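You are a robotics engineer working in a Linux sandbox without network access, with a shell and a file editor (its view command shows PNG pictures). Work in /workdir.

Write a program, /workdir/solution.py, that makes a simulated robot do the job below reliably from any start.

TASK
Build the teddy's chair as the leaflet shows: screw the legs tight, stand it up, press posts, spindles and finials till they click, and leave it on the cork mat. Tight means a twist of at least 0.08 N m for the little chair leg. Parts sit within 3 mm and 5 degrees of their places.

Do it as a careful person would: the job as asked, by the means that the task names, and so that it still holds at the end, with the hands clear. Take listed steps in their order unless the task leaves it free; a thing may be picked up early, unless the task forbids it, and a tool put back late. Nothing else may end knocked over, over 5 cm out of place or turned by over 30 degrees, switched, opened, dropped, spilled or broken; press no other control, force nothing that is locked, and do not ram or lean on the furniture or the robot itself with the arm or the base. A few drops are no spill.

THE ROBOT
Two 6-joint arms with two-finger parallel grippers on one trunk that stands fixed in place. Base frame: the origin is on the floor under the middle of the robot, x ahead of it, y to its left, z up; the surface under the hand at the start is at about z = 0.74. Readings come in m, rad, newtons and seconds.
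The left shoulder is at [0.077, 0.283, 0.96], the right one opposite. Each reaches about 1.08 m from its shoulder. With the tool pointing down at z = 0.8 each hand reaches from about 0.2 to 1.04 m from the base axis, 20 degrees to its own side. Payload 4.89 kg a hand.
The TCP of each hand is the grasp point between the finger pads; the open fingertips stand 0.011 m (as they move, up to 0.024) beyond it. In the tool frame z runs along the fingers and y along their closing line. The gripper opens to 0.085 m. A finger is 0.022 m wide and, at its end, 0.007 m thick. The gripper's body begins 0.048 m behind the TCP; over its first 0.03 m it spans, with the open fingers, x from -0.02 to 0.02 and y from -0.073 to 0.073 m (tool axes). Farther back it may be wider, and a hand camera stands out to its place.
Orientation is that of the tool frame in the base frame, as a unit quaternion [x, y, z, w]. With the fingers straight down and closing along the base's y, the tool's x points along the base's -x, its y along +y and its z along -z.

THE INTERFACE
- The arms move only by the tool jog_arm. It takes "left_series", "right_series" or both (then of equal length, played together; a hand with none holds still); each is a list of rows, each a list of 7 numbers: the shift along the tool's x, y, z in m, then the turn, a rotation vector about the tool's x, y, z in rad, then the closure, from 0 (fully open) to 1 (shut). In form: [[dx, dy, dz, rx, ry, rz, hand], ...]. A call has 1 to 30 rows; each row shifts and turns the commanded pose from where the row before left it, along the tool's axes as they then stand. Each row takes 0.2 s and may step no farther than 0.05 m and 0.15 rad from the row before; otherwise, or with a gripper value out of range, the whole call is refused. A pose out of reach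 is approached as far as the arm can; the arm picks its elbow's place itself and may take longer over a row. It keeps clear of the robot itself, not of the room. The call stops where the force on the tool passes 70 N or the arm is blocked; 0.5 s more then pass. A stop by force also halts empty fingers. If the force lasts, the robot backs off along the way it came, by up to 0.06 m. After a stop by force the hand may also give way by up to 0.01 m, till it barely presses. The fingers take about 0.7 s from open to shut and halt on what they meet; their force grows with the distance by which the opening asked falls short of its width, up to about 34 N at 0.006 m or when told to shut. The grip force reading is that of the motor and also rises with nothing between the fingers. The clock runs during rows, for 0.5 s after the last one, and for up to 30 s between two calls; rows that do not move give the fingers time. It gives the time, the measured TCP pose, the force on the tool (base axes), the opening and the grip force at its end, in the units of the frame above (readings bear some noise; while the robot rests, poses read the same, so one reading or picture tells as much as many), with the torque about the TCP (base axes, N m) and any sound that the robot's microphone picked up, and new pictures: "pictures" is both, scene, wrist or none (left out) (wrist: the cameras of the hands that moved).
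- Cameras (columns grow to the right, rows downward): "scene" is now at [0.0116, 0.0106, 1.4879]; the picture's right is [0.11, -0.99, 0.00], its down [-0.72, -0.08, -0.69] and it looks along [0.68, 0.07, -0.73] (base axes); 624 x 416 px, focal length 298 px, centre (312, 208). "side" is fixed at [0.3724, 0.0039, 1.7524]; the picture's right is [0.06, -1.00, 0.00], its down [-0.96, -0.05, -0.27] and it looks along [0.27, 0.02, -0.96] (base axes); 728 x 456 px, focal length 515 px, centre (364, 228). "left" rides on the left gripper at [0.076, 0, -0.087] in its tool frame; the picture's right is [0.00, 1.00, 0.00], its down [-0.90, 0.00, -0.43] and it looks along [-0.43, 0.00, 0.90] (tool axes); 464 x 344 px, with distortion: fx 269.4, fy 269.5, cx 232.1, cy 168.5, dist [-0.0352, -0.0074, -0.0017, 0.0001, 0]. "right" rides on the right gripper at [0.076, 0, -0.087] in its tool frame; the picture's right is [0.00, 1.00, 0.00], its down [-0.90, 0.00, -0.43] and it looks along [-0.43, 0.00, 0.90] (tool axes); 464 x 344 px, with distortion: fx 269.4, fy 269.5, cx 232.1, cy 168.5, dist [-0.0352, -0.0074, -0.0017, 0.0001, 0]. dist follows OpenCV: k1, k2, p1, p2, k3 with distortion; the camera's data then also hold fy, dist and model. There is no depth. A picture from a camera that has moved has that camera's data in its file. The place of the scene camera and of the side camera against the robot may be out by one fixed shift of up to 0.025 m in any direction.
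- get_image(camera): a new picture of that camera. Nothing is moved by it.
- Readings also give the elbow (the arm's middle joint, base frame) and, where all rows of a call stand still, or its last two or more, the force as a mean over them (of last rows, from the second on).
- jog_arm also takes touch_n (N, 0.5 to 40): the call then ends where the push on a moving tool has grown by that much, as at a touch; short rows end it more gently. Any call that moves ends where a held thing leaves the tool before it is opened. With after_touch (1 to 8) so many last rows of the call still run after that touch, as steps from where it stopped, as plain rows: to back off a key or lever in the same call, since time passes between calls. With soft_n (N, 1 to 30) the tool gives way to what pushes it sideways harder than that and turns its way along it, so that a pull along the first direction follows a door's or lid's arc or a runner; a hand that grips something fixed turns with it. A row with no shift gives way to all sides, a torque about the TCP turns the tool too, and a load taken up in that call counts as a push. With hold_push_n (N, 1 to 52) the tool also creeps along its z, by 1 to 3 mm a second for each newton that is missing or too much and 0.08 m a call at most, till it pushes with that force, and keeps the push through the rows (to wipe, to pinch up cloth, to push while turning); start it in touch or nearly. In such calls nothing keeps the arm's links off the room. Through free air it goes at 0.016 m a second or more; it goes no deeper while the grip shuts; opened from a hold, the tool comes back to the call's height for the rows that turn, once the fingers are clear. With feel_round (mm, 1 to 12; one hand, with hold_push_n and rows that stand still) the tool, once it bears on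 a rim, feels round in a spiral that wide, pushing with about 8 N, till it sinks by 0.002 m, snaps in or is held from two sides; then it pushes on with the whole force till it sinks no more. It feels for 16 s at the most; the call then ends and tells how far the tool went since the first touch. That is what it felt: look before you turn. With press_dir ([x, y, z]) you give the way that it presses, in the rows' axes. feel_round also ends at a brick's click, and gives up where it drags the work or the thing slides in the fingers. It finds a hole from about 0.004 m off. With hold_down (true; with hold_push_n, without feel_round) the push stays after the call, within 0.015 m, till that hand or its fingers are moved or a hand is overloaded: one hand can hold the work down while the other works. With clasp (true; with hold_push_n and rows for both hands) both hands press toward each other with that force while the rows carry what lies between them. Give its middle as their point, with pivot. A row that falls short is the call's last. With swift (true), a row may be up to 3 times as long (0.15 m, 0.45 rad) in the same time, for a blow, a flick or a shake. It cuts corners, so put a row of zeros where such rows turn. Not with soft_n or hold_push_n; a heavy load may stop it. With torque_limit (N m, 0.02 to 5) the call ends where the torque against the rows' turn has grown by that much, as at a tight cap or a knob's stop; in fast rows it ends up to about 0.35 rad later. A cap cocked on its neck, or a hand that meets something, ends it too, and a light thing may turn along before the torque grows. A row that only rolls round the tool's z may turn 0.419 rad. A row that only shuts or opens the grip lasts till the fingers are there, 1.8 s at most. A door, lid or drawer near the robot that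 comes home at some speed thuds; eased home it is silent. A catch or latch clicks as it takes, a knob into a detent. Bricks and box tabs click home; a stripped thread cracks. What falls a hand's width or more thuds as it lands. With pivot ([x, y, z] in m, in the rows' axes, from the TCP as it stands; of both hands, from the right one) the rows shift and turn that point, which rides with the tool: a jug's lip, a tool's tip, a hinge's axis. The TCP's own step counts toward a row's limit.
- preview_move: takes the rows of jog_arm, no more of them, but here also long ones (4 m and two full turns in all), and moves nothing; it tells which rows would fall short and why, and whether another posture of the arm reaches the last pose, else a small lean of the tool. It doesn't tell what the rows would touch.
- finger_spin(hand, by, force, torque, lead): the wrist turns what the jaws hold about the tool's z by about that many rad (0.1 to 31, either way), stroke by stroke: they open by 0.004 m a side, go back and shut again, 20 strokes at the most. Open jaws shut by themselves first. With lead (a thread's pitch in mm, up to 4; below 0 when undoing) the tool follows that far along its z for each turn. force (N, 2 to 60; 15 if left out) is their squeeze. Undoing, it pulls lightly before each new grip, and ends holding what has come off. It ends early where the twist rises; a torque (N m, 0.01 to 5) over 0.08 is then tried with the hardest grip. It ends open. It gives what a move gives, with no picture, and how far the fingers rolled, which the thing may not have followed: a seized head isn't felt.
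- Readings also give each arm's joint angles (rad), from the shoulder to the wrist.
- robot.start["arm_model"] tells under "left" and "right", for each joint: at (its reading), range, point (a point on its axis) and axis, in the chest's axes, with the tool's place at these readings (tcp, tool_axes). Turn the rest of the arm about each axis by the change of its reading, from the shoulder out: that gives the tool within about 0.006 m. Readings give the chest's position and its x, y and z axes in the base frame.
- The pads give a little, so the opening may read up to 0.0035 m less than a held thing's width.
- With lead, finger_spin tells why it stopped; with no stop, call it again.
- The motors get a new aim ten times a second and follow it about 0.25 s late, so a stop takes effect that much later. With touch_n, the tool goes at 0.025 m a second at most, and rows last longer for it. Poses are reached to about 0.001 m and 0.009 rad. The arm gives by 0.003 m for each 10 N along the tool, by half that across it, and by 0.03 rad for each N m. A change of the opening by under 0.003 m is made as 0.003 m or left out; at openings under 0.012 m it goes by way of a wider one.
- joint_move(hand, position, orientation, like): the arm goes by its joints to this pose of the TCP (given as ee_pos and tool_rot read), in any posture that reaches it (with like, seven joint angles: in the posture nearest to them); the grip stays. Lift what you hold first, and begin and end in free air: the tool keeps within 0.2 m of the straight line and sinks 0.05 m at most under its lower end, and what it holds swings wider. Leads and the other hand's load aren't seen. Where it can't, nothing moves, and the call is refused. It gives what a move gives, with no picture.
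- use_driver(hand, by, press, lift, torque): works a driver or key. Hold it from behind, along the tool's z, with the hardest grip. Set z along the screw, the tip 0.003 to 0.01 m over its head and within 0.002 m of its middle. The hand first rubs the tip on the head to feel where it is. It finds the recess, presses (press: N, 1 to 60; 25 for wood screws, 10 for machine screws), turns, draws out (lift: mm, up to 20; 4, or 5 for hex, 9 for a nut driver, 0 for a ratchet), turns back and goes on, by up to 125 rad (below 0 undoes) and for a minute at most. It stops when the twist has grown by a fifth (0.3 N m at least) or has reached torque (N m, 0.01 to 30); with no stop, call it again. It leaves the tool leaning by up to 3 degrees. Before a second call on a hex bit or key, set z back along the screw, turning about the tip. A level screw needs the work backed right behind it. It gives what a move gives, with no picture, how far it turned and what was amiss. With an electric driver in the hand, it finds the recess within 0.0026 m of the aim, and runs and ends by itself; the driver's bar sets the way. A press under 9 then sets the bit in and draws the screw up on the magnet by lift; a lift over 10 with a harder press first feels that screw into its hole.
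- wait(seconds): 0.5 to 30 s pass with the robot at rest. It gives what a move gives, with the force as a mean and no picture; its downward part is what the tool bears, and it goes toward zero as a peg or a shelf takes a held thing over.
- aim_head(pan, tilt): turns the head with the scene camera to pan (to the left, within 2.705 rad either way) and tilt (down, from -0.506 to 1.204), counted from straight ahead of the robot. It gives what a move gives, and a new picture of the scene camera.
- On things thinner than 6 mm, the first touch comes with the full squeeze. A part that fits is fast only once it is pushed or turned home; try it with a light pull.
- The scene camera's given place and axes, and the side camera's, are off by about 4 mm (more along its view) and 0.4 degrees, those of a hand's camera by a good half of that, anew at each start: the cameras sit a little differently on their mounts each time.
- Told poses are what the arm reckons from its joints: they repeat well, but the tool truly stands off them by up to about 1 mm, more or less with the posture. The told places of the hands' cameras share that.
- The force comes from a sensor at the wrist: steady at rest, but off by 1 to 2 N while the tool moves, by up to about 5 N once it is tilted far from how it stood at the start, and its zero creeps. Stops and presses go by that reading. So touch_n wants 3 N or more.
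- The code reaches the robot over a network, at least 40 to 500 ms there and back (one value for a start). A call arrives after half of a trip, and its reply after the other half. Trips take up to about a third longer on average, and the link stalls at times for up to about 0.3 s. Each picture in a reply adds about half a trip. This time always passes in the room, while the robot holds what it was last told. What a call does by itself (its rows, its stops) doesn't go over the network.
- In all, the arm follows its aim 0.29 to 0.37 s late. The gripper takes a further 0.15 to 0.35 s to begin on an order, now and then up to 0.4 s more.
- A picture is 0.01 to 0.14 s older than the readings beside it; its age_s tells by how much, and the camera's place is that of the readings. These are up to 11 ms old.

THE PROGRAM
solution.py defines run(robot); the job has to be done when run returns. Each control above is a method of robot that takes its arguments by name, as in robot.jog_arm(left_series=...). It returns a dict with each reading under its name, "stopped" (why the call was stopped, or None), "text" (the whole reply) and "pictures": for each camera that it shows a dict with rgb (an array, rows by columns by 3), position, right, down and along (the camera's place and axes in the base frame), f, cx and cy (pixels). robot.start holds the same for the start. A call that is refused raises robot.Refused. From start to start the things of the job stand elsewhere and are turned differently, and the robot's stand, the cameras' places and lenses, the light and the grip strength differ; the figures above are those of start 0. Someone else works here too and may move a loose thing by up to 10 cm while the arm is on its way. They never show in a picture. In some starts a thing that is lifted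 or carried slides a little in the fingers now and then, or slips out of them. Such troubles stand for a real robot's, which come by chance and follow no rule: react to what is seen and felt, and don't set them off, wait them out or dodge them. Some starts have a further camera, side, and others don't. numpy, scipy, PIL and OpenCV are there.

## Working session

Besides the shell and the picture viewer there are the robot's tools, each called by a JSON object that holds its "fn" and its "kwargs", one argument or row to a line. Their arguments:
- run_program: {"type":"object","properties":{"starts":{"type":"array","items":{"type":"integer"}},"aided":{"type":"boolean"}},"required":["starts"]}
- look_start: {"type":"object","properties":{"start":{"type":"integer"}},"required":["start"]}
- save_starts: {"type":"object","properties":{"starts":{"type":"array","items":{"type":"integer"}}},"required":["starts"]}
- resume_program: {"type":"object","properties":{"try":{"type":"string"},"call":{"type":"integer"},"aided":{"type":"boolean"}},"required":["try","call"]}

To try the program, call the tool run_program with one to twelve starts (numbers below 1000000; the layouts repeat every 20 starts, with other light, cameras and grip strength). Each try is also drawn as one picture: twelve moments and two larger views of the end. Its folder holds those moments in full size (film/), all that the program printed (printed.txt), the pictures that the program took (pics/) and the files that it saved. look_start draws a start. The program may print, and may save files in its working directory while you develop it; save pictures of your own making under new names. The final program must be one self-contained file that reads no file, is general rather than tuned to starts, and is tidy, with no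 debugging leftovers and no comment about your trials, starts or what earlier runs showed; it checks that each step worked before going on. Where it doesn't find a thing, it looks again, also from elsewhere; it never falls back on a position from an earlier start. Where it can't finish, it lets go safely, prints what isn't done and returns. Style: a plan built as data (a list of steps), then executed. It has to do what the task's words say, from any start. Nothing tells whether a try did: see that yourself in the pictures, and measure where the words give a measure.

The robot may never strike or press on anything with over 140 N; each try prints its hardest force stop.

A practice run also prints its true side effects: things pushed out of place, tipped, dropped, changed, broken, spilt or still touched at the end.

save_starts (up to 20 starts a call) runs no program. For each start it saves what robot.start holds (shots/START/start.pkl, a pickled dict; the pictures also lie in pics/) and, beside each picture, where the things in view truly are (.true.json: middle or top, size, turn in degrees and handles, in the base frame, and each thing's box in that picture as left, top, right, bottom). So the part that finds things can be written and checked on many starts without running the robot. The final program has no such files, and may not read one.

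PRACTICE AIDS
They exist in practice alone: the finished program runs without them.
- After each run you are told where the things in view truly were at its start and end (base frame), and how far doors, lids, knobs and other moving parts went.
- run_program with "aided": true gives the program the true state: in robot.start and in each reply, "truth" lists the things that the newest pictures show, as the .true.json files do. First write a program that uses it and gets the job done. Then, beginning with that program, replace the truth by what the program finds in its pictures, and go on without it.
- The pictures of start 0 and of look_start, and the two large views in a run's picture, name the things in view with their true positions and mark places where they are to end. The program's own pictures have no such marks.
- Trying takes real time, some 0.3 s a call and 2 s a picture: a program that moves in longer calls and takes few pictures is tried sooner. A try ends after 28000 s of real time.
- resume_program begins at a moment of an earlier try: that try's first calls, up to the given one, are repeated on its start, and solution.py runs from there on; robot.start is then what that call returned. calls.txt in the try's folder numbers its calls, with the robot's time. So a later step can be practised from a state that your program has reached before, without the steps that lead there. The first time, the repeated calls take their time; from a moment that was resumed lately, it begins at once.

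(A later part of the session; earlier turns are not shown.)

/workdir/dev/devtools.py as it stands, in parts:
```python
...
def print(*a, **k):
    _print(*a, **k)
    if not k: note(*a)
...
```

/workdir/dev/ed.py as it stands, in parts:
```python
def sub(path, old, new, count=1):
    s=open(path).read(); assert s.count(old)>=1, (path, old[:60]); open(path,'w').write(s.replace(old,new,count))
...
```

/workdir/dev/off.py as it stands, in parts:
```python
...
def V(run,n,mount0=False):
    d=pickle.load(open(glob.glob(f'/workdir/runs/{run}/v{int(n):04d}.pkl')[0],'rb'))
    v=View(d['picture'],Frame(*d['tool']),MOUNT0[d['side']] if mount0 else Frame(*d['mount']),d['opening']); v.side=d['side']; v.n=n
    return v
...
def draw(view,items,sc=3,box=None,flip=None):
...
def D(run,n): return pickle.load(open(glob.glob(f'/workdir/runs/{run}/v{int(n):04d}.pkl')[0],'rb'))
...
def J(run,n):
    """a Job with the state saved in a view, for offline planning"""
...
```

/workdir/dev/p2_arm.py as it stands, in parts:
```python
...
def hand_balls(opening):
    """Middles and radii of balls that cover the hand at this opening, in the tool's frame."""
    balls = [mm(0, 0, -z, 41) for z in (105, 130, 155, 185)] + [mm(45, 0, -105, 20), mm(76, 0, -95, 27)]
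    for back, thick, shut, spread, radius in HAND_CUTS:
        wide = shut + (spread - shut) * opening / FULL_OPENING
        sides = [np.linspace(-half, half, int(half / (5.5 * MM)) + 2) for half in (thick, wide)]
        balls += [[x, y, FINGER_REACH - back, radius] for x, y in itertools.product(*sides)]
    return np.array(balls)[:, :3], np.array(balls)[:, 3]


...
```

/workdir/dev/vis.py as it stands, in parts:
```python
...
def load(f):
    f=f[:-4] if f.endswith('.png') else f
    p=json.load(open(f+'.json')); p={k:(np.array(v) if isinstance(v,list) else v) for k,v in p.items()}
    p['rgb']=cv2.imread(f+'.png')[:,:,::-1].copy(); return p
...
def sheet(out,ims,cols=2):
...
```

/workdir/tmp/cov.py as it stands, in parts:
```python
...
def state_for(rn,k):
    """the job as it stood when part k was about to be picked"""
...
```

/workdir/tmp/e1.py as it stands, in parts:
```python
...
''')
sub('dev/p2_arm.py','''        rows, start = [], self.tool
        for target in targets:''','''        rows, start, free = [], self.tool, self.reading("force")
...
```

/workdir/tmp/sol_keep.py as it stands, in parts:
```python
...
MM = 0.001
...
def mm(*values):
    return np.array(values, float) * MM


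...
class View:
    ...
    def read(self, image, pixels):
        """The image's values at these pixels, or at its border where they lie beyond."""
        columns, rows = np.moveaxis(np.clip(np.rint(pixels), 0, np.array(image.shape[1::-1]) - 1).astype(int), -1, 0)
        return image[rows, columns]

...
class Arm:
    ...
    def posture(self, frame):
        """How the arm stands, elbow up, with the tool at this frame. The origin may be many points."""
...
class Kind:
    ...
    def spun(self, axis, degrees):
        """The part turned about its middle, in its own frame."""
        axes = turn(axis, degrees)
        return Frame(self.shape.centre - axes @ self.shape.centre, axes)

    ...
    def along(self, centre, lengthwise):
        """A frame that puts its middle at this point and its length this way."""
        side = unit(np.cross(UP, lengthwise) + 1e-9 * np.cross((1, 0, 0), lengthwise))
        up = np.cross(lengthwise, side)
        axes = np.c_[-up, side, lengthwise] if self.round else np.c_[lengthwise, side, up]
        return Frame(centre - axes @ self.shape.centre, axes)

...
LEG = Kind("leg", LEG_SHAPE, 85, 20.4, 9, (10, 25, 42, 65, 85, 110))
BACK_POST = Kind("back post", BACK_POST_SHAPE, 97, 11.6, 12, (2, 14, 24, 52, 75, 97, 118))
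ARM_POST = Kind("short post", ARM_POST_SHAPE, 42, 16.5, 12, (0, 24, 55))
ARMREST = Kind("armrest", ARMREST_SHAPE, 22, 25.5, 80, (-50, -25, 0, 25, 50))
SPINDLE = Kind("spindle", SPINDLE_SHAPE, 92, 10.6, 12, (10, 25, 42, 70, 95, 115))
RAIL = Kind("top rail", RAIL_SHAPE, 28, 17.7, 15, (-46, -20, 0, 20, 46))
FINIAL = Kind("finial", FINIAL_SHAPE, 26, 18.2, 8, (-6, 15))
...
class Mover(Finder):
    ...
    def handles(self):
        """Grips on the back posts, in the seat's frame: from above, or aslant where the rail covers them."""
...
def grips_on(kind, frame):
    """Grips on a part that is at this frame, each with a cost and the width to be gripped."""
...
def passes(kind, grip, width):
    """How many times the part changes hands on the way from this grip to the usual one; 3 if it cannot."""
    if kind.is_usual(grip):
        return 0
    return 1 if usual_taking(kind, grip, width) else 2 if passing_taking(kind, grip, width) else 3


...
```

```bash
cd /workdir; cat dev/off.py; echo ------; cat dev/build.sh; echo ------; sed -n 1,160p dev/devtools.py; echo -----; cat tmp/tail.py; ls runs | tail -30
```

```text
# offline helpers
import os,sys,glob,pickle,time
sys.path.insert(0,'/workdir/dev')
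exec(''.join(open(f).read() for f in sorted(glob.glob('/workdir/dev/p[1-3]*.py'))))
from vis import sheet, load, load0
np.set_printoptions(precision=2, suppress=True, linewidth=220)
def log(*a): print(*a)
Frame.__repr__ = lambda self: f"{np.round(self.origin / MM, 1)} mm, yaw {self.yaw:.2f}, tilt {self.tilt:.2f}"
MOUNT0={'left':Frame(CAMERA_PLACE+mm(-0.08,-0.63,0.09),CAMERA_AXES@Rotation.from_rotvec(np.radians([.22,.11,.24])).as_matrix()),
        'right':Frame(CAMERA_PLACE+mm(.32,-.57,-1.5),CAMERA_AXES@Rotation.from_rotvec(np.radians([.14,.26,-.02])).as_matrix())}
def V(run,n,mount0=False):
    d=pickle.load(open(glob.glob(f'/workdir/runs/{run}/v{int(n):04d}.pkl')[0],'rb'))
    v=View(d['picture'],Frame(*d['tool']),MOUNT0[d['side']] if mount0 else Frame(*d['mount']),d['opening']); v.side=d['side']; v.n=n
    return v
def V0(f):
    p=load0('/workdir/runs/'+f); return View(p)
def draw(view,items,sc=3,box=None,flip=None):
    im=cv2.resize(np.clip(view.rgb[...,::-1],0,255).astype(np.uint8),None,fx=sc,fy=sc,interpolation=cv2.INTER_CUBIC)
    allp=[]
    for model,frame,*col in items:
        for e in model.outline(frame,view.camera.origin):
            P=frame(e.points); px=(view.project(P)+0.5)*sc-0.5; allp.append(px)
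            for q,s in zip(px,view.shows(P)):
                cv2.circle(im,(int(q[0]*16),int(q[1]*16)),14,(col[0] if col else (0,255,0)) if s else (0,0,255),-1,cv2.LINE_AA,4)
    if box=='auto':
        a=np.concatenate(allp); lo=np.maximum(a.min(0)-40,0).astype(int); hi=(a.max(0)+40).astype(int); im=im[lo[1]:hi[1],lo[0]:hi[0]]
    if flip or (flip is None and view.tool is not None): im=im[::-1,::-1]
    return np.ascontiguousarray(im)

def ortho(v,f,xr,yr,res=0.3,z=0):
    x,y=np.meshgrid(np.arange(*xr,res),np.arange(yr[1],yr[0],-res)); P=f(np.stack([x,y,0*x+z],-1)*MM)
    im=np.clip(v.colours(P)[...,::-1],0,255).astype(np.uint8).copy(); ov=im.copy()
    for g in range(int(np.ceil(xr[0]/10))*10,xr[1],10): u=int((g-xr[0])/res); cv2.line(ov,(u,0),(u,im.shape[0]),(255,255,0)); cv2.putText(im,str(g),(u-8,10),0,.3,(255,255,255))
    for g in range(int(np.ceil(yr[0]/10))*10,yr[1],10): u=int((yr[1]-g)/res); cv2.line(ov,(0,u),(im.shape[1],u),(255,255,0)); cv2.putText(im,str(g),(0,u+3),0,.3,(255,255,255))
    return cv2.addWeighted(im,.85,ov,.15,0)

def M(shape,*blinds): return Model([(shape,Frame())],blinds)
def at(h): return Frame([h[0],h[1],0])
def D(run,n): return pickle.load(open(glob.glob(f'/workdir/runs/{run}/v{int(n):04d}.pkl')[0],'rb'))
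def F(x): return Frame(x[1],x[2])
def printed(run): return open((glob.glob(f'/workdir/runs/{run}/log.txt')+glob.glob(f'/workdir/runs/{run}/printed.txt'))[0]).read().split('\n')
def J(run,n):
    """a Job with the state saved in a view, for offline planning"""
    g=globals(); exec(''.join(open(f).read() for f in sorted(glob.glob('/workdir/dev/p[4-9]*.py'))),g)
    d=D(run,n)
    class R: pass
    r=R(); r.start={'time_s':0}
    for s,sg in (('left',1),('right',-1)):
        r.start.update({s+'_gripper_width':0.085,s+'_ee_pos':[0.5,0.5*sg,1.08],s+'_tool_rot':[0,1,0,0]})
    j=Job(r)
    def back(x):
        if isinstance(x,tuple) and x and x[0]=='F': return Frame(x[1],x[2])
        if isinstance(x,tuple) and x and x[0]=='A': return np.array(x[1])
        if isinstance(x,tuple) and x and x[0]=='P': return j.parts[x[1]]
        if isinstance(x,dict): return {k:back(v) for k,v in x.items()}
        if isinstance(x,list): return [back(v) for v in x]
        return x
    st=d['state']
    for o,dd in [(j,st['job']),(j.left,st['left']),(j.right,st['right']),*zip(j.parts,st['parts'])]:
        for k,v in dd.items(): setattr(o,k,back(v))
    if j.leaflet is None and os.path.exists('/workdir/tmp/leaflets.pkl'):
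        x=pickle.load(open('/workdir/tmp/leaflets.pkl','rb')).get(run)
        if x: j.leaflet=Frame(*x)
    return j
def true_part(*a): pass
def trace(*a): pass
------
#!/bin/bash
# build.sh [statefile] [tail.py]
cd /workdir
{ cat dev/p[0-9]*.py dev/devtools.py; if [ -n "$1" ]; then echo "STATE = $(cat $1)"; else echo "STATE = None"; fi; [ -n "$2" ] && cat $2; } > solution.py
python3 -m py_compile solution.py && echo built
------


import pickle, time
np.set_printoptions(precision=2, suppress=True, linewidth=250, legacy="1.25")
DEV = {"job": None, "calls": 0, "truth": [], "t0": time.time()}
_print = print
def note(*a): _print(*a, file=open("log.txt", "a"))
def print(*a, **k):
    _print(*a, **k)
    if not k: note(*a)
def log(*a):
    j = DEV["job"]
    note(f"#{DEV['calls']} t={j.body.readings['time_s']}", *a)
def trace(*a):
    print(f"#{DEV['calls']}", *a, file=open("trace.txt", "a"))
def _c(t): return np.array(t.get("centre", t.get("top")))
def truth(arm=None, wide=False):
    j = DEV["job"]
    if "truth" not in j.body.robot.start: return
    if arm is not None:
        f = arm.tool @ arm.held; sh = arm.load.kind.shape
        c = f([0, 0, (sh.top + sh.bottom + (8 * MM if arm.load.kind is RAIL else 0)) / 2])
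        near = [t for t in DEV["truth"] if np.linalg.norm(_c(t) - c) < 0.04 and t["name"].split()[-1] == arm.load.kind.name.split()[-1]]
        seat = [t for t in DEV["truth"] if "seat" in t["name"]]
        note("    TRUEHELD", [((_c(t) - c) @ arm.tool.axes / MM, t.get("tilt")) for t in near], "seat", [((_c(t) - j.seat.origin) / MM, round(wrap(t["yaw"] + 90 - j.seat.yaw, 180), 1), t.get("tilt")) for t in seat])
        return
    r = j.body.do("get_image", camera="scene")
    c = j.seat.origin
    note("    TRUE", [(t["name"].split()[-1], [int(round(v*1000)) for v in _c(t)], t["yaw"], t.get("tilt")) for t in r["truth"] if wide or (np.hypot(*(_c(t)-c)[:2]) < 0.15 and (j.parts[-1].fitted or t["name"].split()[-1] in ("seat", "mat")))])
_do = Body.do
def _counted(self, control, **kw):
    DEV["calls"] += 1
    r = _do(self, control, **kw)
    if r.get("truth"): DEV["truth"] = r["truth"]
    for l in r["text"].split("\n"):
        if any(w in l.lower() for w in ("sound", "click", "thud", "crack", "heard", "slid", "left the")): log("TEXT", l[:200])
    return r
Body.do = _counted
_look = Arm.look
def _saved(self, *a, **k):
    v = _look(self, *a, **k)
    pickle.dump({"side": self.side, "picture": self.body.readings["pictures"][self.side], "tool": (self.tool.origin, self.tool.axes), "mount": (self.mount.origin, self.mount.axes), "opening": self.opening, "truth": DEV["truth"], "tag": DEV.get("tag"), "state": _state()}, open(f"v{DEV['calls']:04d}.pkl", "wb"))
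    return v
Arm.look = _saved
def _plain(x):
    if isinstance(x, Frame): return ("F", x.origin.tolist(), x.axes.tolist())
    if isinstance(x, np.ndarray): return ("A", x.tolist())
    if isinstance(x, Part): return ("P", DEV["job"].parts.index(x))
    if isinstance(x, dict): return {k: _plain(v) for k, v in x.items()}
    if isinstance(x, list): return [_plain(v) for v in x]
    if isinstance(x, (np.floating, np.integer, np.bool_)): return x.item()
    return x
def _back(x):
    if isinstance(x, tuple) and x and x[0] == "F": return Frame(x[1], x[2])
    if isinstance(x, tuple) and x and x[0] == "A": return np.array(x[1])
    if isinstance(x, tuple) and x and x[0] == "P": return DEV["job"].parts[x[1]]
    if isinstance(x, dict): return {k: _back(v) for k, v in x.items()}
    if isinstance(x, list): return [_back(v) for v in x]
    return x
def _true_of(part, near=None):
    j = DEV["job"]
    word = {"short post": "arm post"}.get(part.kind.name, part.kind.name)
    T = [t for t in DEV["truth"] if word in t["name"]]
    others = [j.frame_of(p)(p.kind.shape.centre) for p in j.parts if p.kind is part.kind and p is not part]
    return [t for t in T if all(np.linalg.norm(_c(t) - o) > 0.012 for o in others)]
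def true_part(part, frame):
    if "truth" not in DEV["job"].body.robot.start: return
    if frame is None:
        DEV["job"].body.do("get_image", camera="scene")
        T = _true_of(part) or DEV.get("seen", {}).get(part.kind.name, [])
        if T: note("    TRUELOST", DEV["job"].parts.index(part), T[0])
        return
    c = frame(part.kind.shape.centre + UP * 4 * MM * (part.kind is RAIL))
    note("    TRUEPART", [((_c(t) - c) / MM, t["yaw"], t.get("tilt")) for t in _true_of(part) if np.linalg.norm(_c(t) - c) < 0.05], "mine", c / MM, frame.axes @ part.kind.lengthwise, round(frame.tilt))
_suspects, _about = Finder.suspects, Finder.look_about
def _tagged_suspects(self, part):
    DEV["hunting"], DEV["seen"] = part, {}
    try: return _suspects(self, part)
    finally: DEV["hunting"] = None
def _tagged_about(self, arm, place):
    part = DEV.get("hunting")
    DEV["tag"] = ("wide", self.parts.index(part)) if part else None
    try:
        v = _about(self, arm, place)
        if part and _true_of(part): DEV["seen"][part.kind.name] = _true_of(part)
        return v
    finally: DEV["tag"] = None
Finder.suspects, Finder.look_about = _tagged_suspects, _tagged_about
_carry, _move = Bench.carry, Arm.move
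def _carrying(self, arm, target):
    DEV["carrying"] = arm
    try: _carry(self, arm, target)
    finally: DEV["carrying"] = None
def _dropping(self, *stops, **kw):
    """DEV["drops"]: part index -> share of the way to the chair at which the hand lets go"""
    j = DEV["job"]; k = j.parts.index(self.load) if self.load else None
    if DEV.get("carrying") is not self or k not in DEV.get("drops", {}): return _move(self, *stops, **kw)
    share = DEV["drops"].pop(k)
    stops = [self.tool, *stops]
    rows = sum((self.rows(a, b) for a, b in zip(stops, stops[1:])), [])
    n = min(len(rows), int(share * (len(rows) + 1)))
    opened = 1 - (self.opening + 0.012) / 0.085
    rows = (rows + [self.row()] * 4)[:n + 4]
    rows = rows[:max(n - 1, 0)] + [r[:6] + [opened] for r in rows[max(n - 1, 0):]]
    log("INJECT", k, share, n)
    if len(rows) > 30: self.body.do("jog_arm", **{self.side + "_series": rows[:-20]}); rows = rows[-20:]
    self.body.do("jog_arm", **{self.side + "_series": rows})
    self.body.do("jog_arm", **{self.side + "_series": [self.row()[:6] + [opened]] * 4})
    self.body.do("jog_arm", **{self.side + "_series": [self.row()]})
    raise Trouble("DEV drop")
Bench.carry, Arm.move = _carrying, _dropping
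_pick, _grip, _hold = Handler.pick, Arm.grip, Arm.take_hold
def _sliding_pick(self, part):
    """DEV["slides"]: part index -> mm by which the hand takes the rod too high"""
    DEV["slide"] = DEV.get("slides", {}).pop(self.parts.index(part), 0) * MM
    try: _pick(self, part)
    finally: DEV["slide"] = 0
def _sliding_grip(self, opening):
    if DEV.get("slide") and opening == 0:
        self.slide(UP * DEV["slide"], 0.01); log("INJECT slide", DEV["slide"])
        _grip(self, 0); return next(p for p in DEV["job"].parts if not p.fitted).kind.width
    return _grip(self, opening)
def _sliding_hold(self, part, frame, grip):
    _hold(self, part, frame.raised(DEV.get("slide", 0)), grip)
Handler.pick, Arm.grip, Arm.take_hold = _sliding_pick, _sliding_grip, _sliding_hold
def _fields(o, skip): return {k: _plain(v) for k, v in vars(o).items() if k not in skip}
def _state():
    j = DEV["job"]
    return {"job": _fields(j, ("body", "left", "right", "arms", "parts")), "left": _fields(j.left, ("body",)), "right": _fields(j.right, ("body",)),
            "parts": [_fields(p, ("kind", "slot", "home", "tray")) for p in j.parts]}
def _load(job, state):
    DEV["job"] = job
    for o, d in [(job, state["job"]), (job.left, state["left"]), (job.right, state["right"]), *zip(job.parts, state["parts"])]:
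        for k, v in d.items(): setattr(o, k, _back(v))
def checkpoint(index):
    open(f"state_{DEV['calls']:04d}.txt", "w").write(repr((DEV["calls"], index, _state())))
def restore(job):
    DEV["job"] = job
    if "setup" in DEV: DEV["setup"](job)
    if STATE is None: return 0
    DEV["calls"], index, state = STATE
    _load(job, state)
    if job.standing and job.place is None: job.place = job.seat
    return index
Frame.__repr__ = lambda self: f"{np.round(self.origin / MM, 1)} mm, yaw {self.yaw:.2f}, tilt {self.tilt:.2f}"
def run(robot):
    job = Job(robot)
    plan = make_plan(job)
    start = restore(job)
    for index, step in enumerate(plan):
        if index < start: continue
        DEV["index"] = index
        log("STEP", index, step.name)
        if not carry_out(job, step):
            carry_out(job, Step("let go", job.stand_down, ()), troubled=True)
            print("Not done:", "; ".join(step.name for step in plan[index:]))
            return
        checkpoint(index + 1)
        if index >= DEV.get("last", 99): return
    print("The chair is built and stands on the mat.")
-----
def _setup(job):
    import zlib
    seed = zlib.crc32(np.asarray(job.body.robot.start["pictures"]["scene"]["rgb"]).tobytes()) + 2
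    rng = np.random.default_rng(seed)
    ks = [rng.integers(6, 10), rng.integers(10, 13), rng.integers(13, 16)]
    DEV["drops"] = {int(k): float(rng.uniform(0.8, 1.0)) for k in ks}
    note("DROPS", DEV["drops"])
DEV["setup"] = _setup
026_start42
026_start43
026_start44
027_start39
028_start45
028_start46
028_start47
028_start48
028_start49
028_start50
028_start51
028_start52
028_start53
028_start54
028_start55
028_start56
029_start48
030_start48
031_start48
032_start48
033_start48
034_start48
035_start48
036_start48
037_start48
038_start51
039_start51
040_start51
041_start51
042_start51
```

```bash
cd /workdir; cat dev/ed.py; cat tmp/h5.py; echo ----; cat tmp/h4.py; ls tmp/cov*.py; wc -l tmp/cov*.py
```

```text
def sub(path, old, new, count=1):
    s=open(path).read(); assert s.count(old)>=1, (path, old[:60]); open(path,'w').write(s.replace(old,new,count))
def between(path, start, end, new):
    s=open(path).read(); a=s.index(start); b=s.index(end,a) if end else len(s); open(path,'w').write(s[:a]+new+s[b:])
exec(open('dev/off.py').read())
ims=[]
for l in open('runs/042_start51/printed.txt'):
    n,rest=l.split(' ',1); o,a=eval(rest.replace('] [[','],[[')); tool=Frame(o,a)
    v=V('042_start51',n)
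    sc=3; im=cv2.resize(np.clip(255*(v.rgb[...,::-1]/255)**0.55,0,255).astype(np.uint8),None,fx=sc,fy=sc,interpolation=cv2.INTER_CUBIC)
    P,R=hand_balls(0.031); mask=np.zeros(im.shape[:2],np.uint8)
    for p,r in zip(tool(P),R):
        q=(v.project(p)+.5)*sc; cv2.circle(mask,(int(q[0]),int(q[1])),int(r/v.pixel_size(p)*sc),255,-1)
    cs,_=cv2.findContours(mask,cv2.RETR_EXTERNAL,cv2.CHAIN_APPROX_NONE); cv2.drawContours(im,cs,-1,(0,255,0),1)
    q=(v.project(tool(mm(-46,-20,-88)))+.5)*sc; cv2.circle(im,(int(q[0]),int(q[1])),4,(0,0,255),-1)
    ims.append(np.ascontiguousarray(im[::-1,::-1][:, 330:1060]))
sheet('tmp/b.png',ims,3)
----
exec(open('dev/off.py').read())
tool=Frame([0.7106, 0.0911, 0.9628],Rotation.from_quat([0.788, 0.54, 0.026, 0.295]).as_matrix())
seat=Frame.level([0.6655,-0.0055,0.887],158)
P,R=hand_balls(0.0313)
print('axes',tool.axes, 180-tool.tilt)
for p in kit()[4:14]:
    f=seat@p.home
    for dz in (0,-0.008):
        d=p.kind.shape.distance(f.local(tool(P)+UP*dz))-R; k=np.argmin(d)
        print(p.kind.name,round(d[k]*1000,1),P[k]*1000,end=' | ')
    print()
f=seat@kit()[13].home
print(tool.local(box_corners(RAIL_SHAPE,f))*1000)
tmp/cov.py
tmp/cov2.py
tmp/cov3.py
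  68 tmp/cov.py
  15 tmp/cov2.py
  23 tmp/cov3.py
 106 total
```

```bash
cd /workdir; python3 - <<'E'
exec(open('dev/ed.py').read())
sub('dev/p2_arm.py','''    balls = [mm(0, 0, -z, 41) for z in (105, 130, 155, 185)] + [mm(45, 0, -105, 20), mm(76, 0, -95, 27)]
''','''    balls = [mm(0, 0, -z, 41) for z in (105, 130, 155, 185)] + [mm(45, 0, -105, 20), mm(76, 0, -95, 27)]
    balls += [mm(-41, y, -z, 17) for y in (-9, 9) for z in (94, 114)]
''')
E
python3 tmp/h5.py; python3 tmp/h4.py; cat tmp/cov.py tmp/cov2.py tmp/cov3.py
```

```text
axes [[ 0.42  0.84  0.36]
 [ 0.87 -0.24 -0.44]
 [-0.28  0.49 -0.82]] 34.44789264929645
back post 10.0 [-41.  -9. -94.] | back post 4.6 [-41.  -9. -94.] | 
back post 133.5 [-41.  -9. -94.] | back post 132.6 [-41.  -9. -94.] | 
short post 15.6 [-11.    22.47  24.  ] | short post 15.6 [-11.    22.47  24.  ] | 
short post 146.7 [-11.     4.49  24.  ] | short post 146.7 [-11.     4.49  24.  ] | 
armrest 139.3 [-11.   -22.47  24.  ] | armrest 140.2 [-11.   -22.47  24.  ] | 
armrest 8.9 [-11.    -4.49  24.  ] | armrest 8.7 [-16.   -28.47 -14.  ] | 
spindle 43.2 [-41.  -9. -94.] | spindle 40.1 [-41.  -9. -94.] | 
spindle 72.9 [-41.  -9. -94.] | spindle 70.8 [-41.  -9. -94.] | 
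spindle 103.7 [-41.  -9. -94.] | spindle 102.2 [-41.  -9. -94.] | 
top rail -4.6 [-41.  -9. -94.] | top rail -8.7 [-41.  -9. -94.] | 
[[ -39.61  -40.59  -70.59]
 [ -46.83  -27.78  -92.03]
 [ -38.52  -25.01  -61.65]
 [ -45.73  -12.2   -83.09]
 [-200.69  -55.33  -25.19]
 [-207.9   -42.52  -46.63]
 [-199.59  -39.75  -16.24]
 [-206.81  -26.94  -37.68]]
exec(open('/workdir/dev/off.py').read())
def log(*a): L.append(a)
L=[]
_idx={}
def state_for(rn,k):
    """the job as it stood when part k was about to be picked"""
    if rn not in _idx:
        _idx[rn]={}
        for f in sorted(glob.glob(f'/workdir/runs/{rn}/v*.pkl')):
            d=pickle.load(open(f,'rb')); st=d['state']
            nf=sum(p['fitted'] for p in st['parts'])
            if st['job']['standing']==(nf>=4) and st['job']['seat'] and not st['left']['has_chair'] and not st['right']['has_chair']: _idx[rn][nf]=int(f[-8:-4])
    if k not in _idx[rn]: return None
    j=J(rn,_idx[rn][k])
    for a in j.arms.values(): a.load=None; a.dead_ends=[]
    for p in j.parts: p.stray=None; p.lost=False
    return j
def rest_pose(j,k,rng,where):
    part=j.parts[k]; kind=part.kind
    solids=[j.seat_solid(),*j.solids([part]),*j.floors(),*j.backdrop()]
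    r=kind.shape.half[0] if kind.round else kind.shape.half[2] if kind is ARMREST else 9*MM
    if kind.round: r=(r+kind.girth)/2
    for _ in range(500):
        a=rng.uniform(0,2*np.pi); d=np.array([np.cos(a),np.sin(a),0])
        if where=='seat': c=j.seat(mm(rng.uniform(-65,65),rng.uniform(-70,70),0))
        else:
            s=rng.uniform(0,1.1); c=(1-s)*j.frame_of(part).origin+s*j.seat(part.home.origin)+rng.normal(0,0.07,3)
            c[2]=TABLE
            for sh,f in j.floors()[1:]:
                if sh.distance(f.local([c[0],c[1],f.origin[2]-MM]))<0: c[2]=f.origin[2]
        c=c+UP*(r+0.3*MM)
        up=kind is FINIAL and rng.random()<0.5
        def frame(c):
            if up: return Frame(c-UP*r)
            f=kind.along(c,d)
            return f@kind.spun('x',90) if kind is RAIL else f
        def ok(c):
            line=c+np.outer(np.linspace(-1,1,25)*(kind.length/2-r),UP if up else d)+(UP*(kind.length/2-r) if up else 0)
            return clearance(solids,line)>=r and c[0]>0.5
        if not ok(c): continue
        if kind.round and rng.random()<0.5:
            side=np.cross(UP,d)
            for n in range(40 if where=='seat' else 80):
                if not ok(c+side*2*MM): break
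                c2=c+side*2*MM
                if clearance(solids,c2-UP*r)>1*MM and clearance(solids,c2-UP*r)<9*MM: c2=c2-UP*(clearance(solids,c2-UP*r)-0.3*MM)*0
                c=c2
            if where=='seat' and j.seat_solid()[0].distance(j.seat.local(c-UP*(r+2*MM)))>-MM: continue
            if clearance(solids,c)>r+6*MM: continue
        return frame(c)
def cases(n,seed,wheres,ks):
    rng=np.random.default_rng(seed); runs=['023_start%d'%s for s in (21,22,23,25,27,28,32)]
    while n:
        rn=rng.choice(runs); k=int(rng.choice(ks)); where=rng.choice(wheres)
        j=state_for(rn,k)
        if j is None: continue
        f=rest_pose(j,k,rng,where)
        if f is None: continue
        n-=1
        yield rn,k,where,j,f
if __name__=='__main__':
    n,seed=int(sys.argv[1]),int(sys.argv[2]); wheres=sys.argv[3].split(','); ks=eval(sys.argv[4])
    for i,(rn,k,where,j,f) in enumerate(cases(n,seed,wheres,ks)):
        part=j.parts[k]; kind=part.kind; t0=time.time(); part.stray=f
        g=j.plan_grasp(part,f)
        c=j.seat.local(f(kind.shape.centre))/MM; d=(f.axes@kind.lengthwise)@j.seat.axes
        print(i,rn[-2:],k,kind.name,where,'seat-local',c.round(),d.round(2),'world',(f(kind.shape.centre)/MM).round()[:2],f'{time.time()-t0:.0f}s',
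              f'OK cost {g.cost:.1f} lean {180-(f@g.grip).tilt:.0f} wd {np.linalg.norm(g.withdrawal)/MM:.0f}' if g else 'NONE',flush=True)
exec(open('/workdir/tmp/cov.py').read().split("if __name__")[0])
n,seed=int(sys.argv[1]),int(sys.argv[2]); wheres=sys.argv[3].split(','); ks=eval(sys.argv[4])
T=[]
for i,(rn,k,where,j,f) in enumerate(cases(n,seed,wheres,ks)):
    def trace(*a): T.append(a)
    part=j.parts[k]; kind=part.kind; t0=time.time(); part.stray=f; T.clear()
    g=j.plan_grasp(part,f)
    c=j.seat.local(f(kind.shape.centre))/MM; d=(f.axes@kind.lengthwise)@j.seat.axes
    msg=f'OK cost {g.cost:.1f} lean {180-(f@g.grip).tilt:.0f} wd {np.linalg.norm(g.withdrawal)/MM:.0f}' if g else 'NONE'
    t1=time.time()
    if not g:
        try:
            o=j.plan_nudge(part,f); b=min(T,key=lambda t:t[-1]); msg+=f' nudge of {len(T)} lean {180-o[1].tilt:.0f} at {b[1].round()} way {b[2].round(1)} {b[3]} grasp {b[4]} jams {b[5]} falls {b[6]}'
        except Trouble: msg+=' NO NUDGE'
    print(i,rn[-2:],k,kind.name,c.round(),d.round(2),f'{t1-t0:.0f}+{time.time()-t1:.0f}s',msg,flush=True)
exec(open('/workdir/tmp/cov.py').read().split("if __name__")[0])
n,seed=int(sys.argv[1]),int(sys.argv[2]); ks=eval(sys.argv[3]); rng=np.random.default_rng(seed)
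runs=['023_start%d'%s for s in (21,23,25,27,28,32)]; T=[]
while n:
    rn=rng.choice(runs); k=int(rng.choice(ks)); j=state_for(rn,k)
    if j is None: continue
    def trace(*a): T.append(a)
    part=j.parts[k]; kind=part.kind
    a=rng.uniform(0,2*np.pi); d=np.array([np.cos(a),np.sin(a),0]); c=j.seat(mm(rng.uniform(-90,90),rng.uniform(-95,95),0))
    c[2]=MAT_TOP if MAT.distance(j.mat.local([c[0],c[1],MAT_TOP-MM]))<0 else TABLE
    f=Frame(c) if kind is FINIAL and rng.random()<0.5 else kind.along(c+UP*9.3*MM,d)
    if kind is RAIL: f=f@kind.spun('x',90)
    if clearance(j.solids([part]),f(kind.line()))<8*MM: continue
    n-=1; t0=time.time(); part.stray=f; T.clear()
    g=j.plan_grasp(part,f)
    cc=j.seat.local(f(kind.shape.centre))/MM
    msg=f'OK cost {g.cost:.1f} lean {180-(f@g.grip).tilt:.0f} wd {np.linalg.norm(g.withdrawal)/MM:.0f}' if g else 'NONE'
    t1=time.time()
    if not g:
        try:
            o=j.plan_nudge(part,f); b=min(T,key=lambda t:t[-1]); msg+=f' nudge of {len(T)} lean {180-o[1].tilt:.0f} way {b[2].round(1)} {b[3]} grasp {b[4]} jams {b[5]} falls {b[6]}'
        except Trouble: msg+=' NO NUDGE'
    print(rn[-2:],k,kind.name,cc.round(),round(f.tilt),f'{t1-t0:.0f}+{time.time()-t1:.0f}s',msg,flush=True)
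```

View /workdir/tmp/b.png

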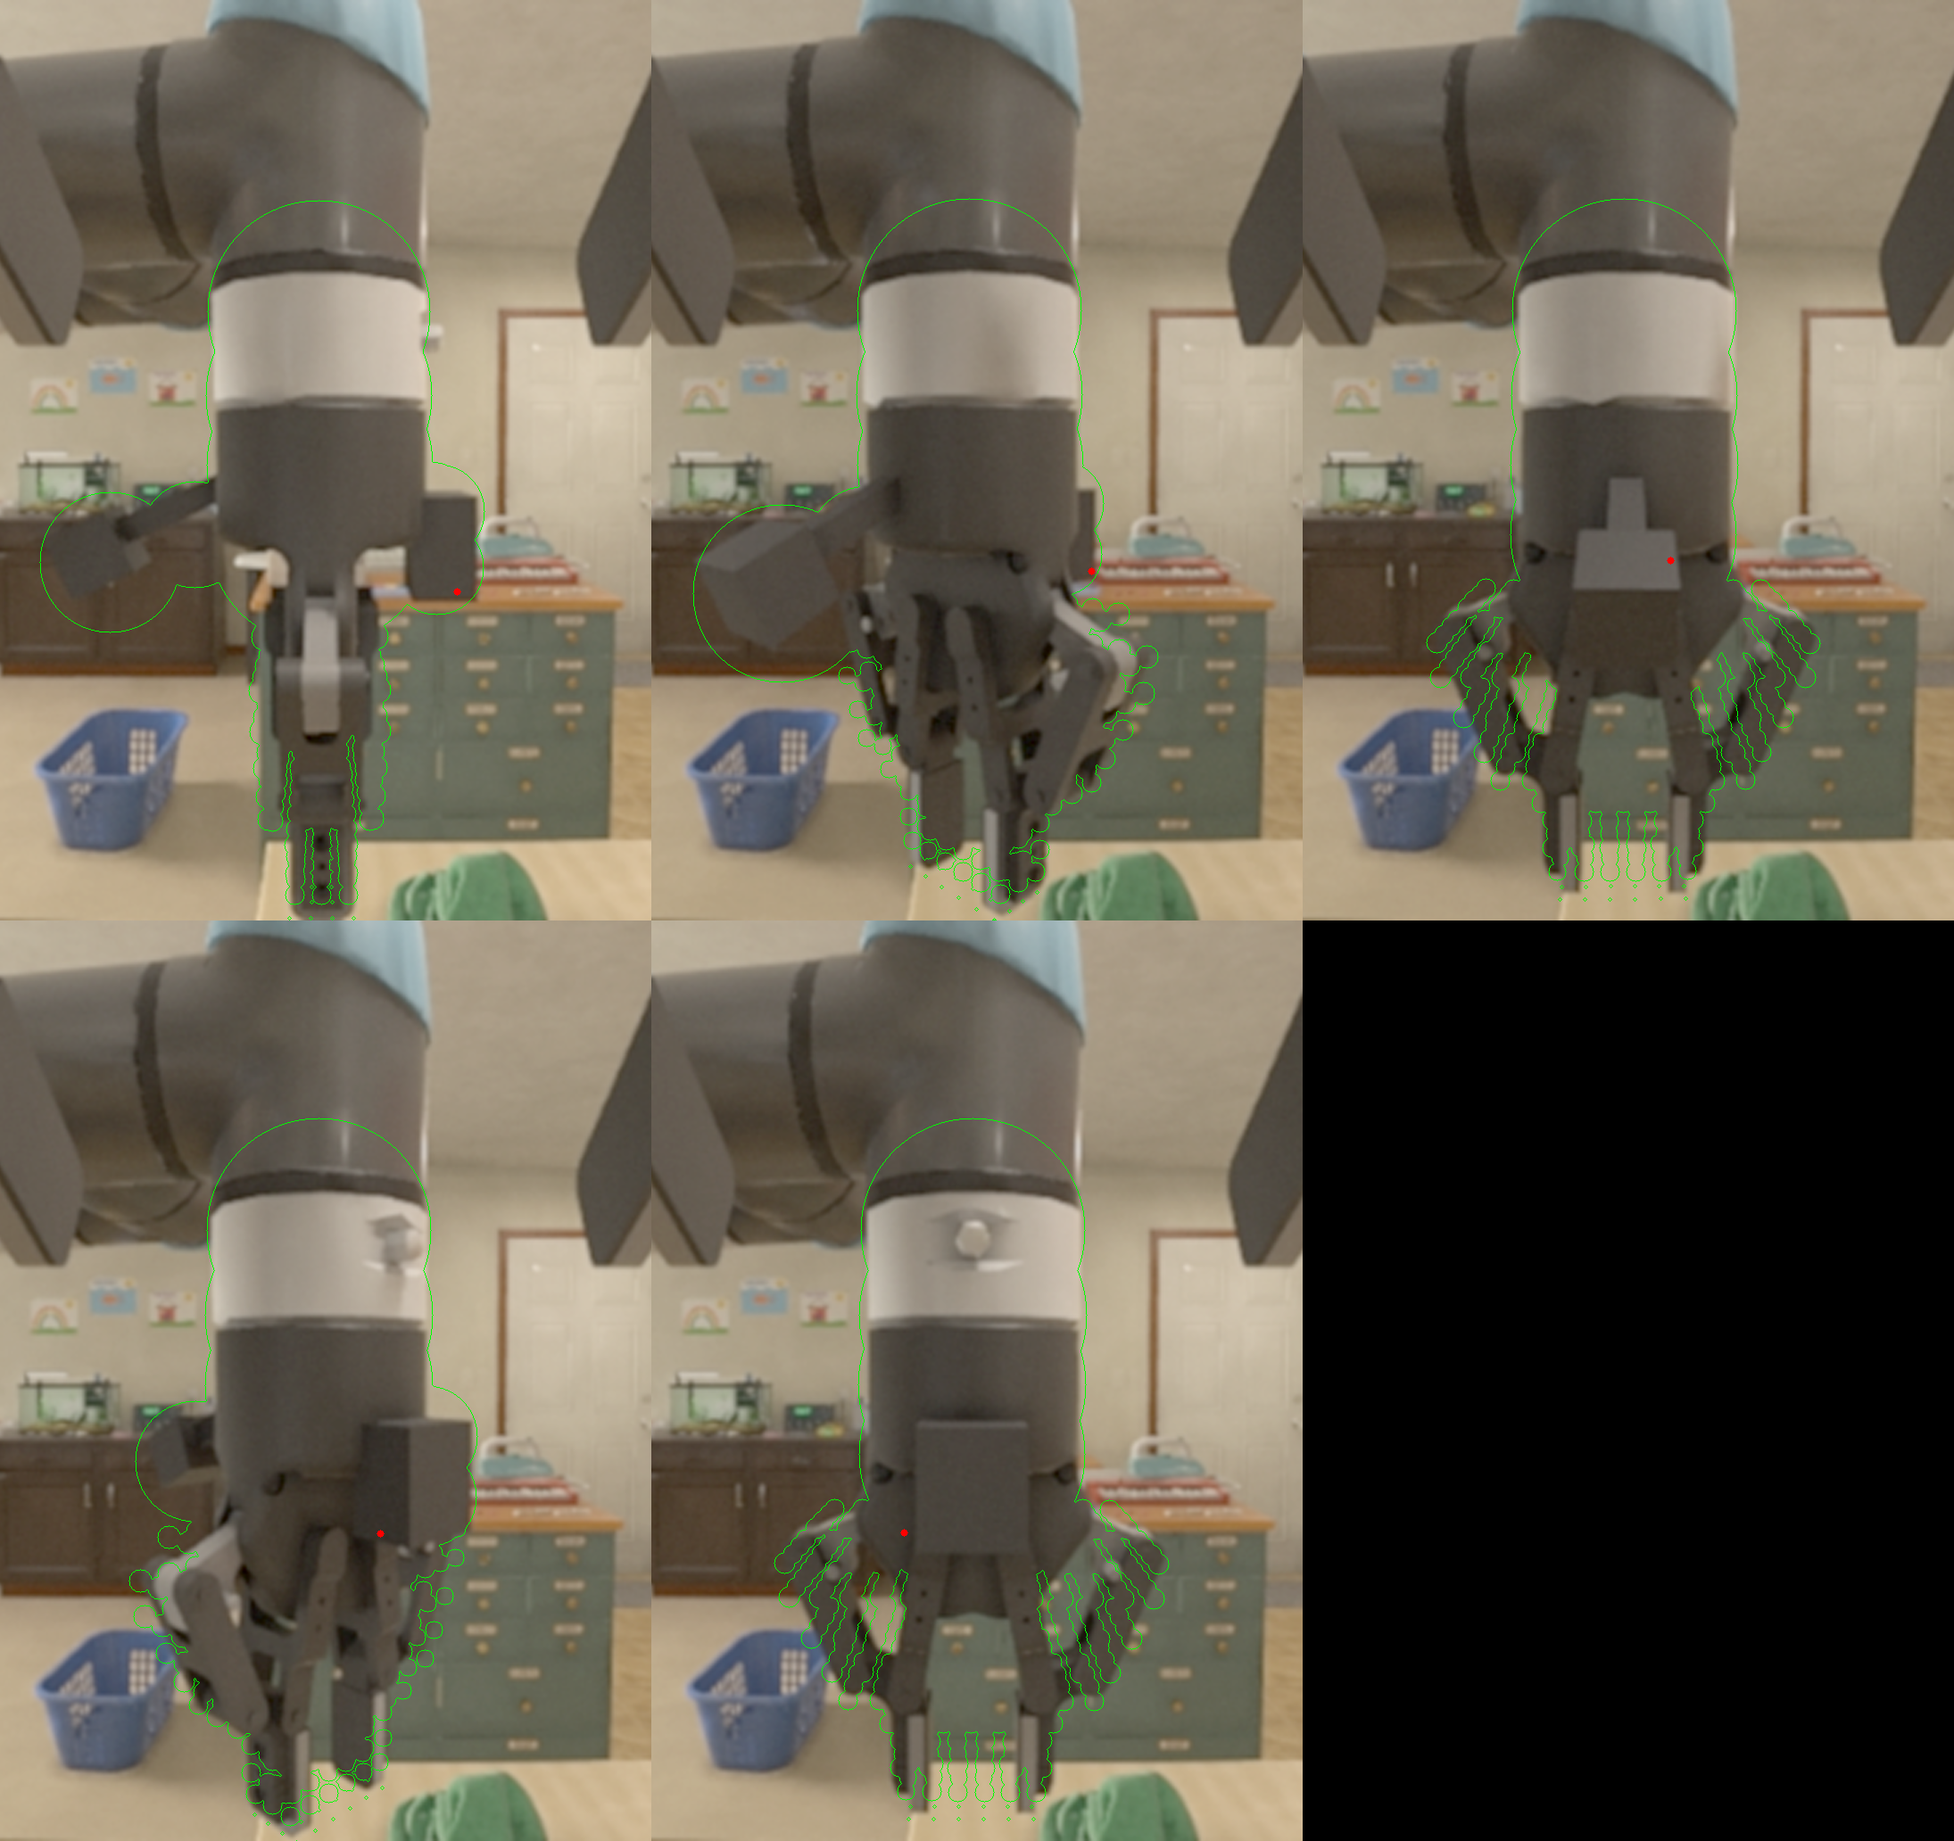

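```bash
cd /workdir; cat > tmp/pass_cmp.py <<'E'
exec(open('/workdir/tmp/cov.py').read().split("if __name__")[0])
j=state_for('023_start21',15)
new=hand_balls
@lru_cache
def old(opening):
    P,R=new(opening); keep=~((np.abs(P[:,0]+41*MM)<1e-6))
    return P[keep],R[keep]
from collections import Counter
for kind in (LEG,BACK_POST,ARM_POST,ARMREST,SPINDLE,RAIL,FINIAL):
    f=kind.along(np.array([0.6,0.1,0.75]),np.array([1.,0,0]))
    if kind is RAIL: f=f@kind.spun('x',90)
    G=sorted(grips_on(kind,f),key=lambda o:o[0])[:400:5]
    res=[]
    for fn in (old,new):
        hand_balls=fn
        res.append([passes(kind,g,w) for c,g,w in G])
    print(kind.name,Counter(zip(*res)))
for fn in (old,new):
    hand_balls=fn
    print(len(j.handles()))
E
python3 tmp/pass_cmp.py
```

```text
leg Counter({(1, 1): 38, (2, 2): 36, (3, 3): 6})
back post Counter({(1, 1): 42, (2, 2): 38})
short post Counter({(3, 3): 42, (1, 1): 26, (2, 2): 12})
armrest Counter({(3, 3): 69, (1, 1): 6, (0, 0): 5})
spindle Counter({(1, 1): 41, (2, 2): 39})
top rail Counter({(3, 3): 43, (1, 1): 37})
finial Counter({(3, 3): 57, (1, 1): 23})
6
6
```

```bash
cd /workdir; cat > tmp/tw.py <<'E'
exec(open('/workdir/dev/off.py').read())
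s=pickle.load(open('shots/0/start.pkl','rb'))
print([np.degrees(j['range']).round(1) for j in (s['arm_model']['left']['joints'] if isinstance(s['arm_model']['left'],dict) else s['arm_model']['left'])])
for rn in sorted(glob.glob('runs/02[36]_start*')):
    rn=rn[5:]
    for f in sorted(glob.glob(f'/workdir/runs/{rn}/v*.pkl')):
        d=pickle.load(open(f,'rb')); st=d['state']
        if sum(p['fitted'] for p in st['parts'])==9 and d['side']=='left' and not st['left']['load']:
            n=int(f[-8:-4]); j=J(rn,n)
            tw=[round(float(j.arms[p.hand].posture(j.trays[p.tray]@p.slot@p.kind.grip).twist)) for p in j.parts]
            print(rn,n,round(j.trays['left'].yaw),tw[8:10],tw[13],'others',max(abs(t) for i,t in enumerate(tw) if i not in (8,9,13))); break
E
python3 tmp/tw.py
```

```text
Traceback (most recent call last):
  File "/workdir/tmp/tw.py", line 3, in <module>
    print([np.degrees(j['range']).round(1) for j in (s['arm_model']['left']['joints'] if isinstance(s['arm_model']['left'],dict) else s['arm_model']['left'])])
                                                     ~~~~~~~~~~~~~~~~~~~~~~^^^^^^^^^^
KeyError: 'joints'
```

```bash
cd /workdir; python3 - <<'E'
import pickle,numpy as np
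s=pickle.load(open('shots/0/start.pkl','rb'))
print(np.degrees(s['arm_model']['left']['range']).round(1).tolist())
E
sed -i 3d tmp/tw.py; python3 tmp/tw.py
```

```text
[[-170.0, 170.0], [-95.0, 112.0], [0.0, 0.0], [2.0, 164.0], [-66.0, 273.0], [-170.0, 170.0], [-175.0, 175.0]]
023_start21 516 -5 [-91, -174] -73 others 41
023_start22 452 -2 [-84, -168] -72 others 22
023_start23 704 26 [-68, -154] -89 others 36
023_start25 626 16 [-80, -164] -89 others 44
023_start26 423 -2 [-94, -176] -83 others 12
023_start27 1949 -4 [-101, 177] -89 others 44
023_start28 548 -8 [-97, -180] -79 others 41
023_start30 545 7 [-84, -168] -85 others 44
023_start32 505 21 [-74, -159] -89 others 24
026_start33 371 -12 [-108, 170] -84 others 22
026_start34 348 18 [-72, -158] -83 others 26
026_start35 504 -9 [-102, 177] -83 others 48
026_start36 354 -10 [-102, 177] -78 others 17
026_start37 350 -8 [-97, -179] -78 others 17
026_start38 367 -30 [-124, 156] -79 others 39
026_start39 368 -9 [-110, 170] -89 others 24
026_start40 377 0 [-102, 178] -94 others 15
026_start41 376 -5 [-91, -174] -74 others 20
026_start42 367 -2 [-84, -167] -72 others 22
026_start43 352 26 [-68, -154] -89 others 31
026_start44 403 5 [-83, -167] -79 others 43
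```

```bash
cd /workdir; cat > tmp/tw2.py <<'E'
exec(open('/workdir/dev/off.py').read())
ims=[]
for rn,n in (('026_start37',350),('026_start40',377)):
    v=V(rn,n); ims.append(draw(v,[],2))
    fs=sorted(glob.glob(f'/workdir/runs/{rn}/v*.pkl')); k=[int(f[-8:-4]) for f in fs]; print(k[k.index(n):k.index(n)+4])
    for m in k[k.index(n)+1:]:
        d=D(rn,m)
        if sum(p['fitted'] for p in d['state']['parts'])==14 and d['side']=='left': ims.append(draw(V(rn,m),[],2)); break
sheet('tmp/b.png',ims,2)
E
python3 tmp/tw2.py
```

```text
[350, 360, 363, 371]
[377, 389, 392, 402]
```

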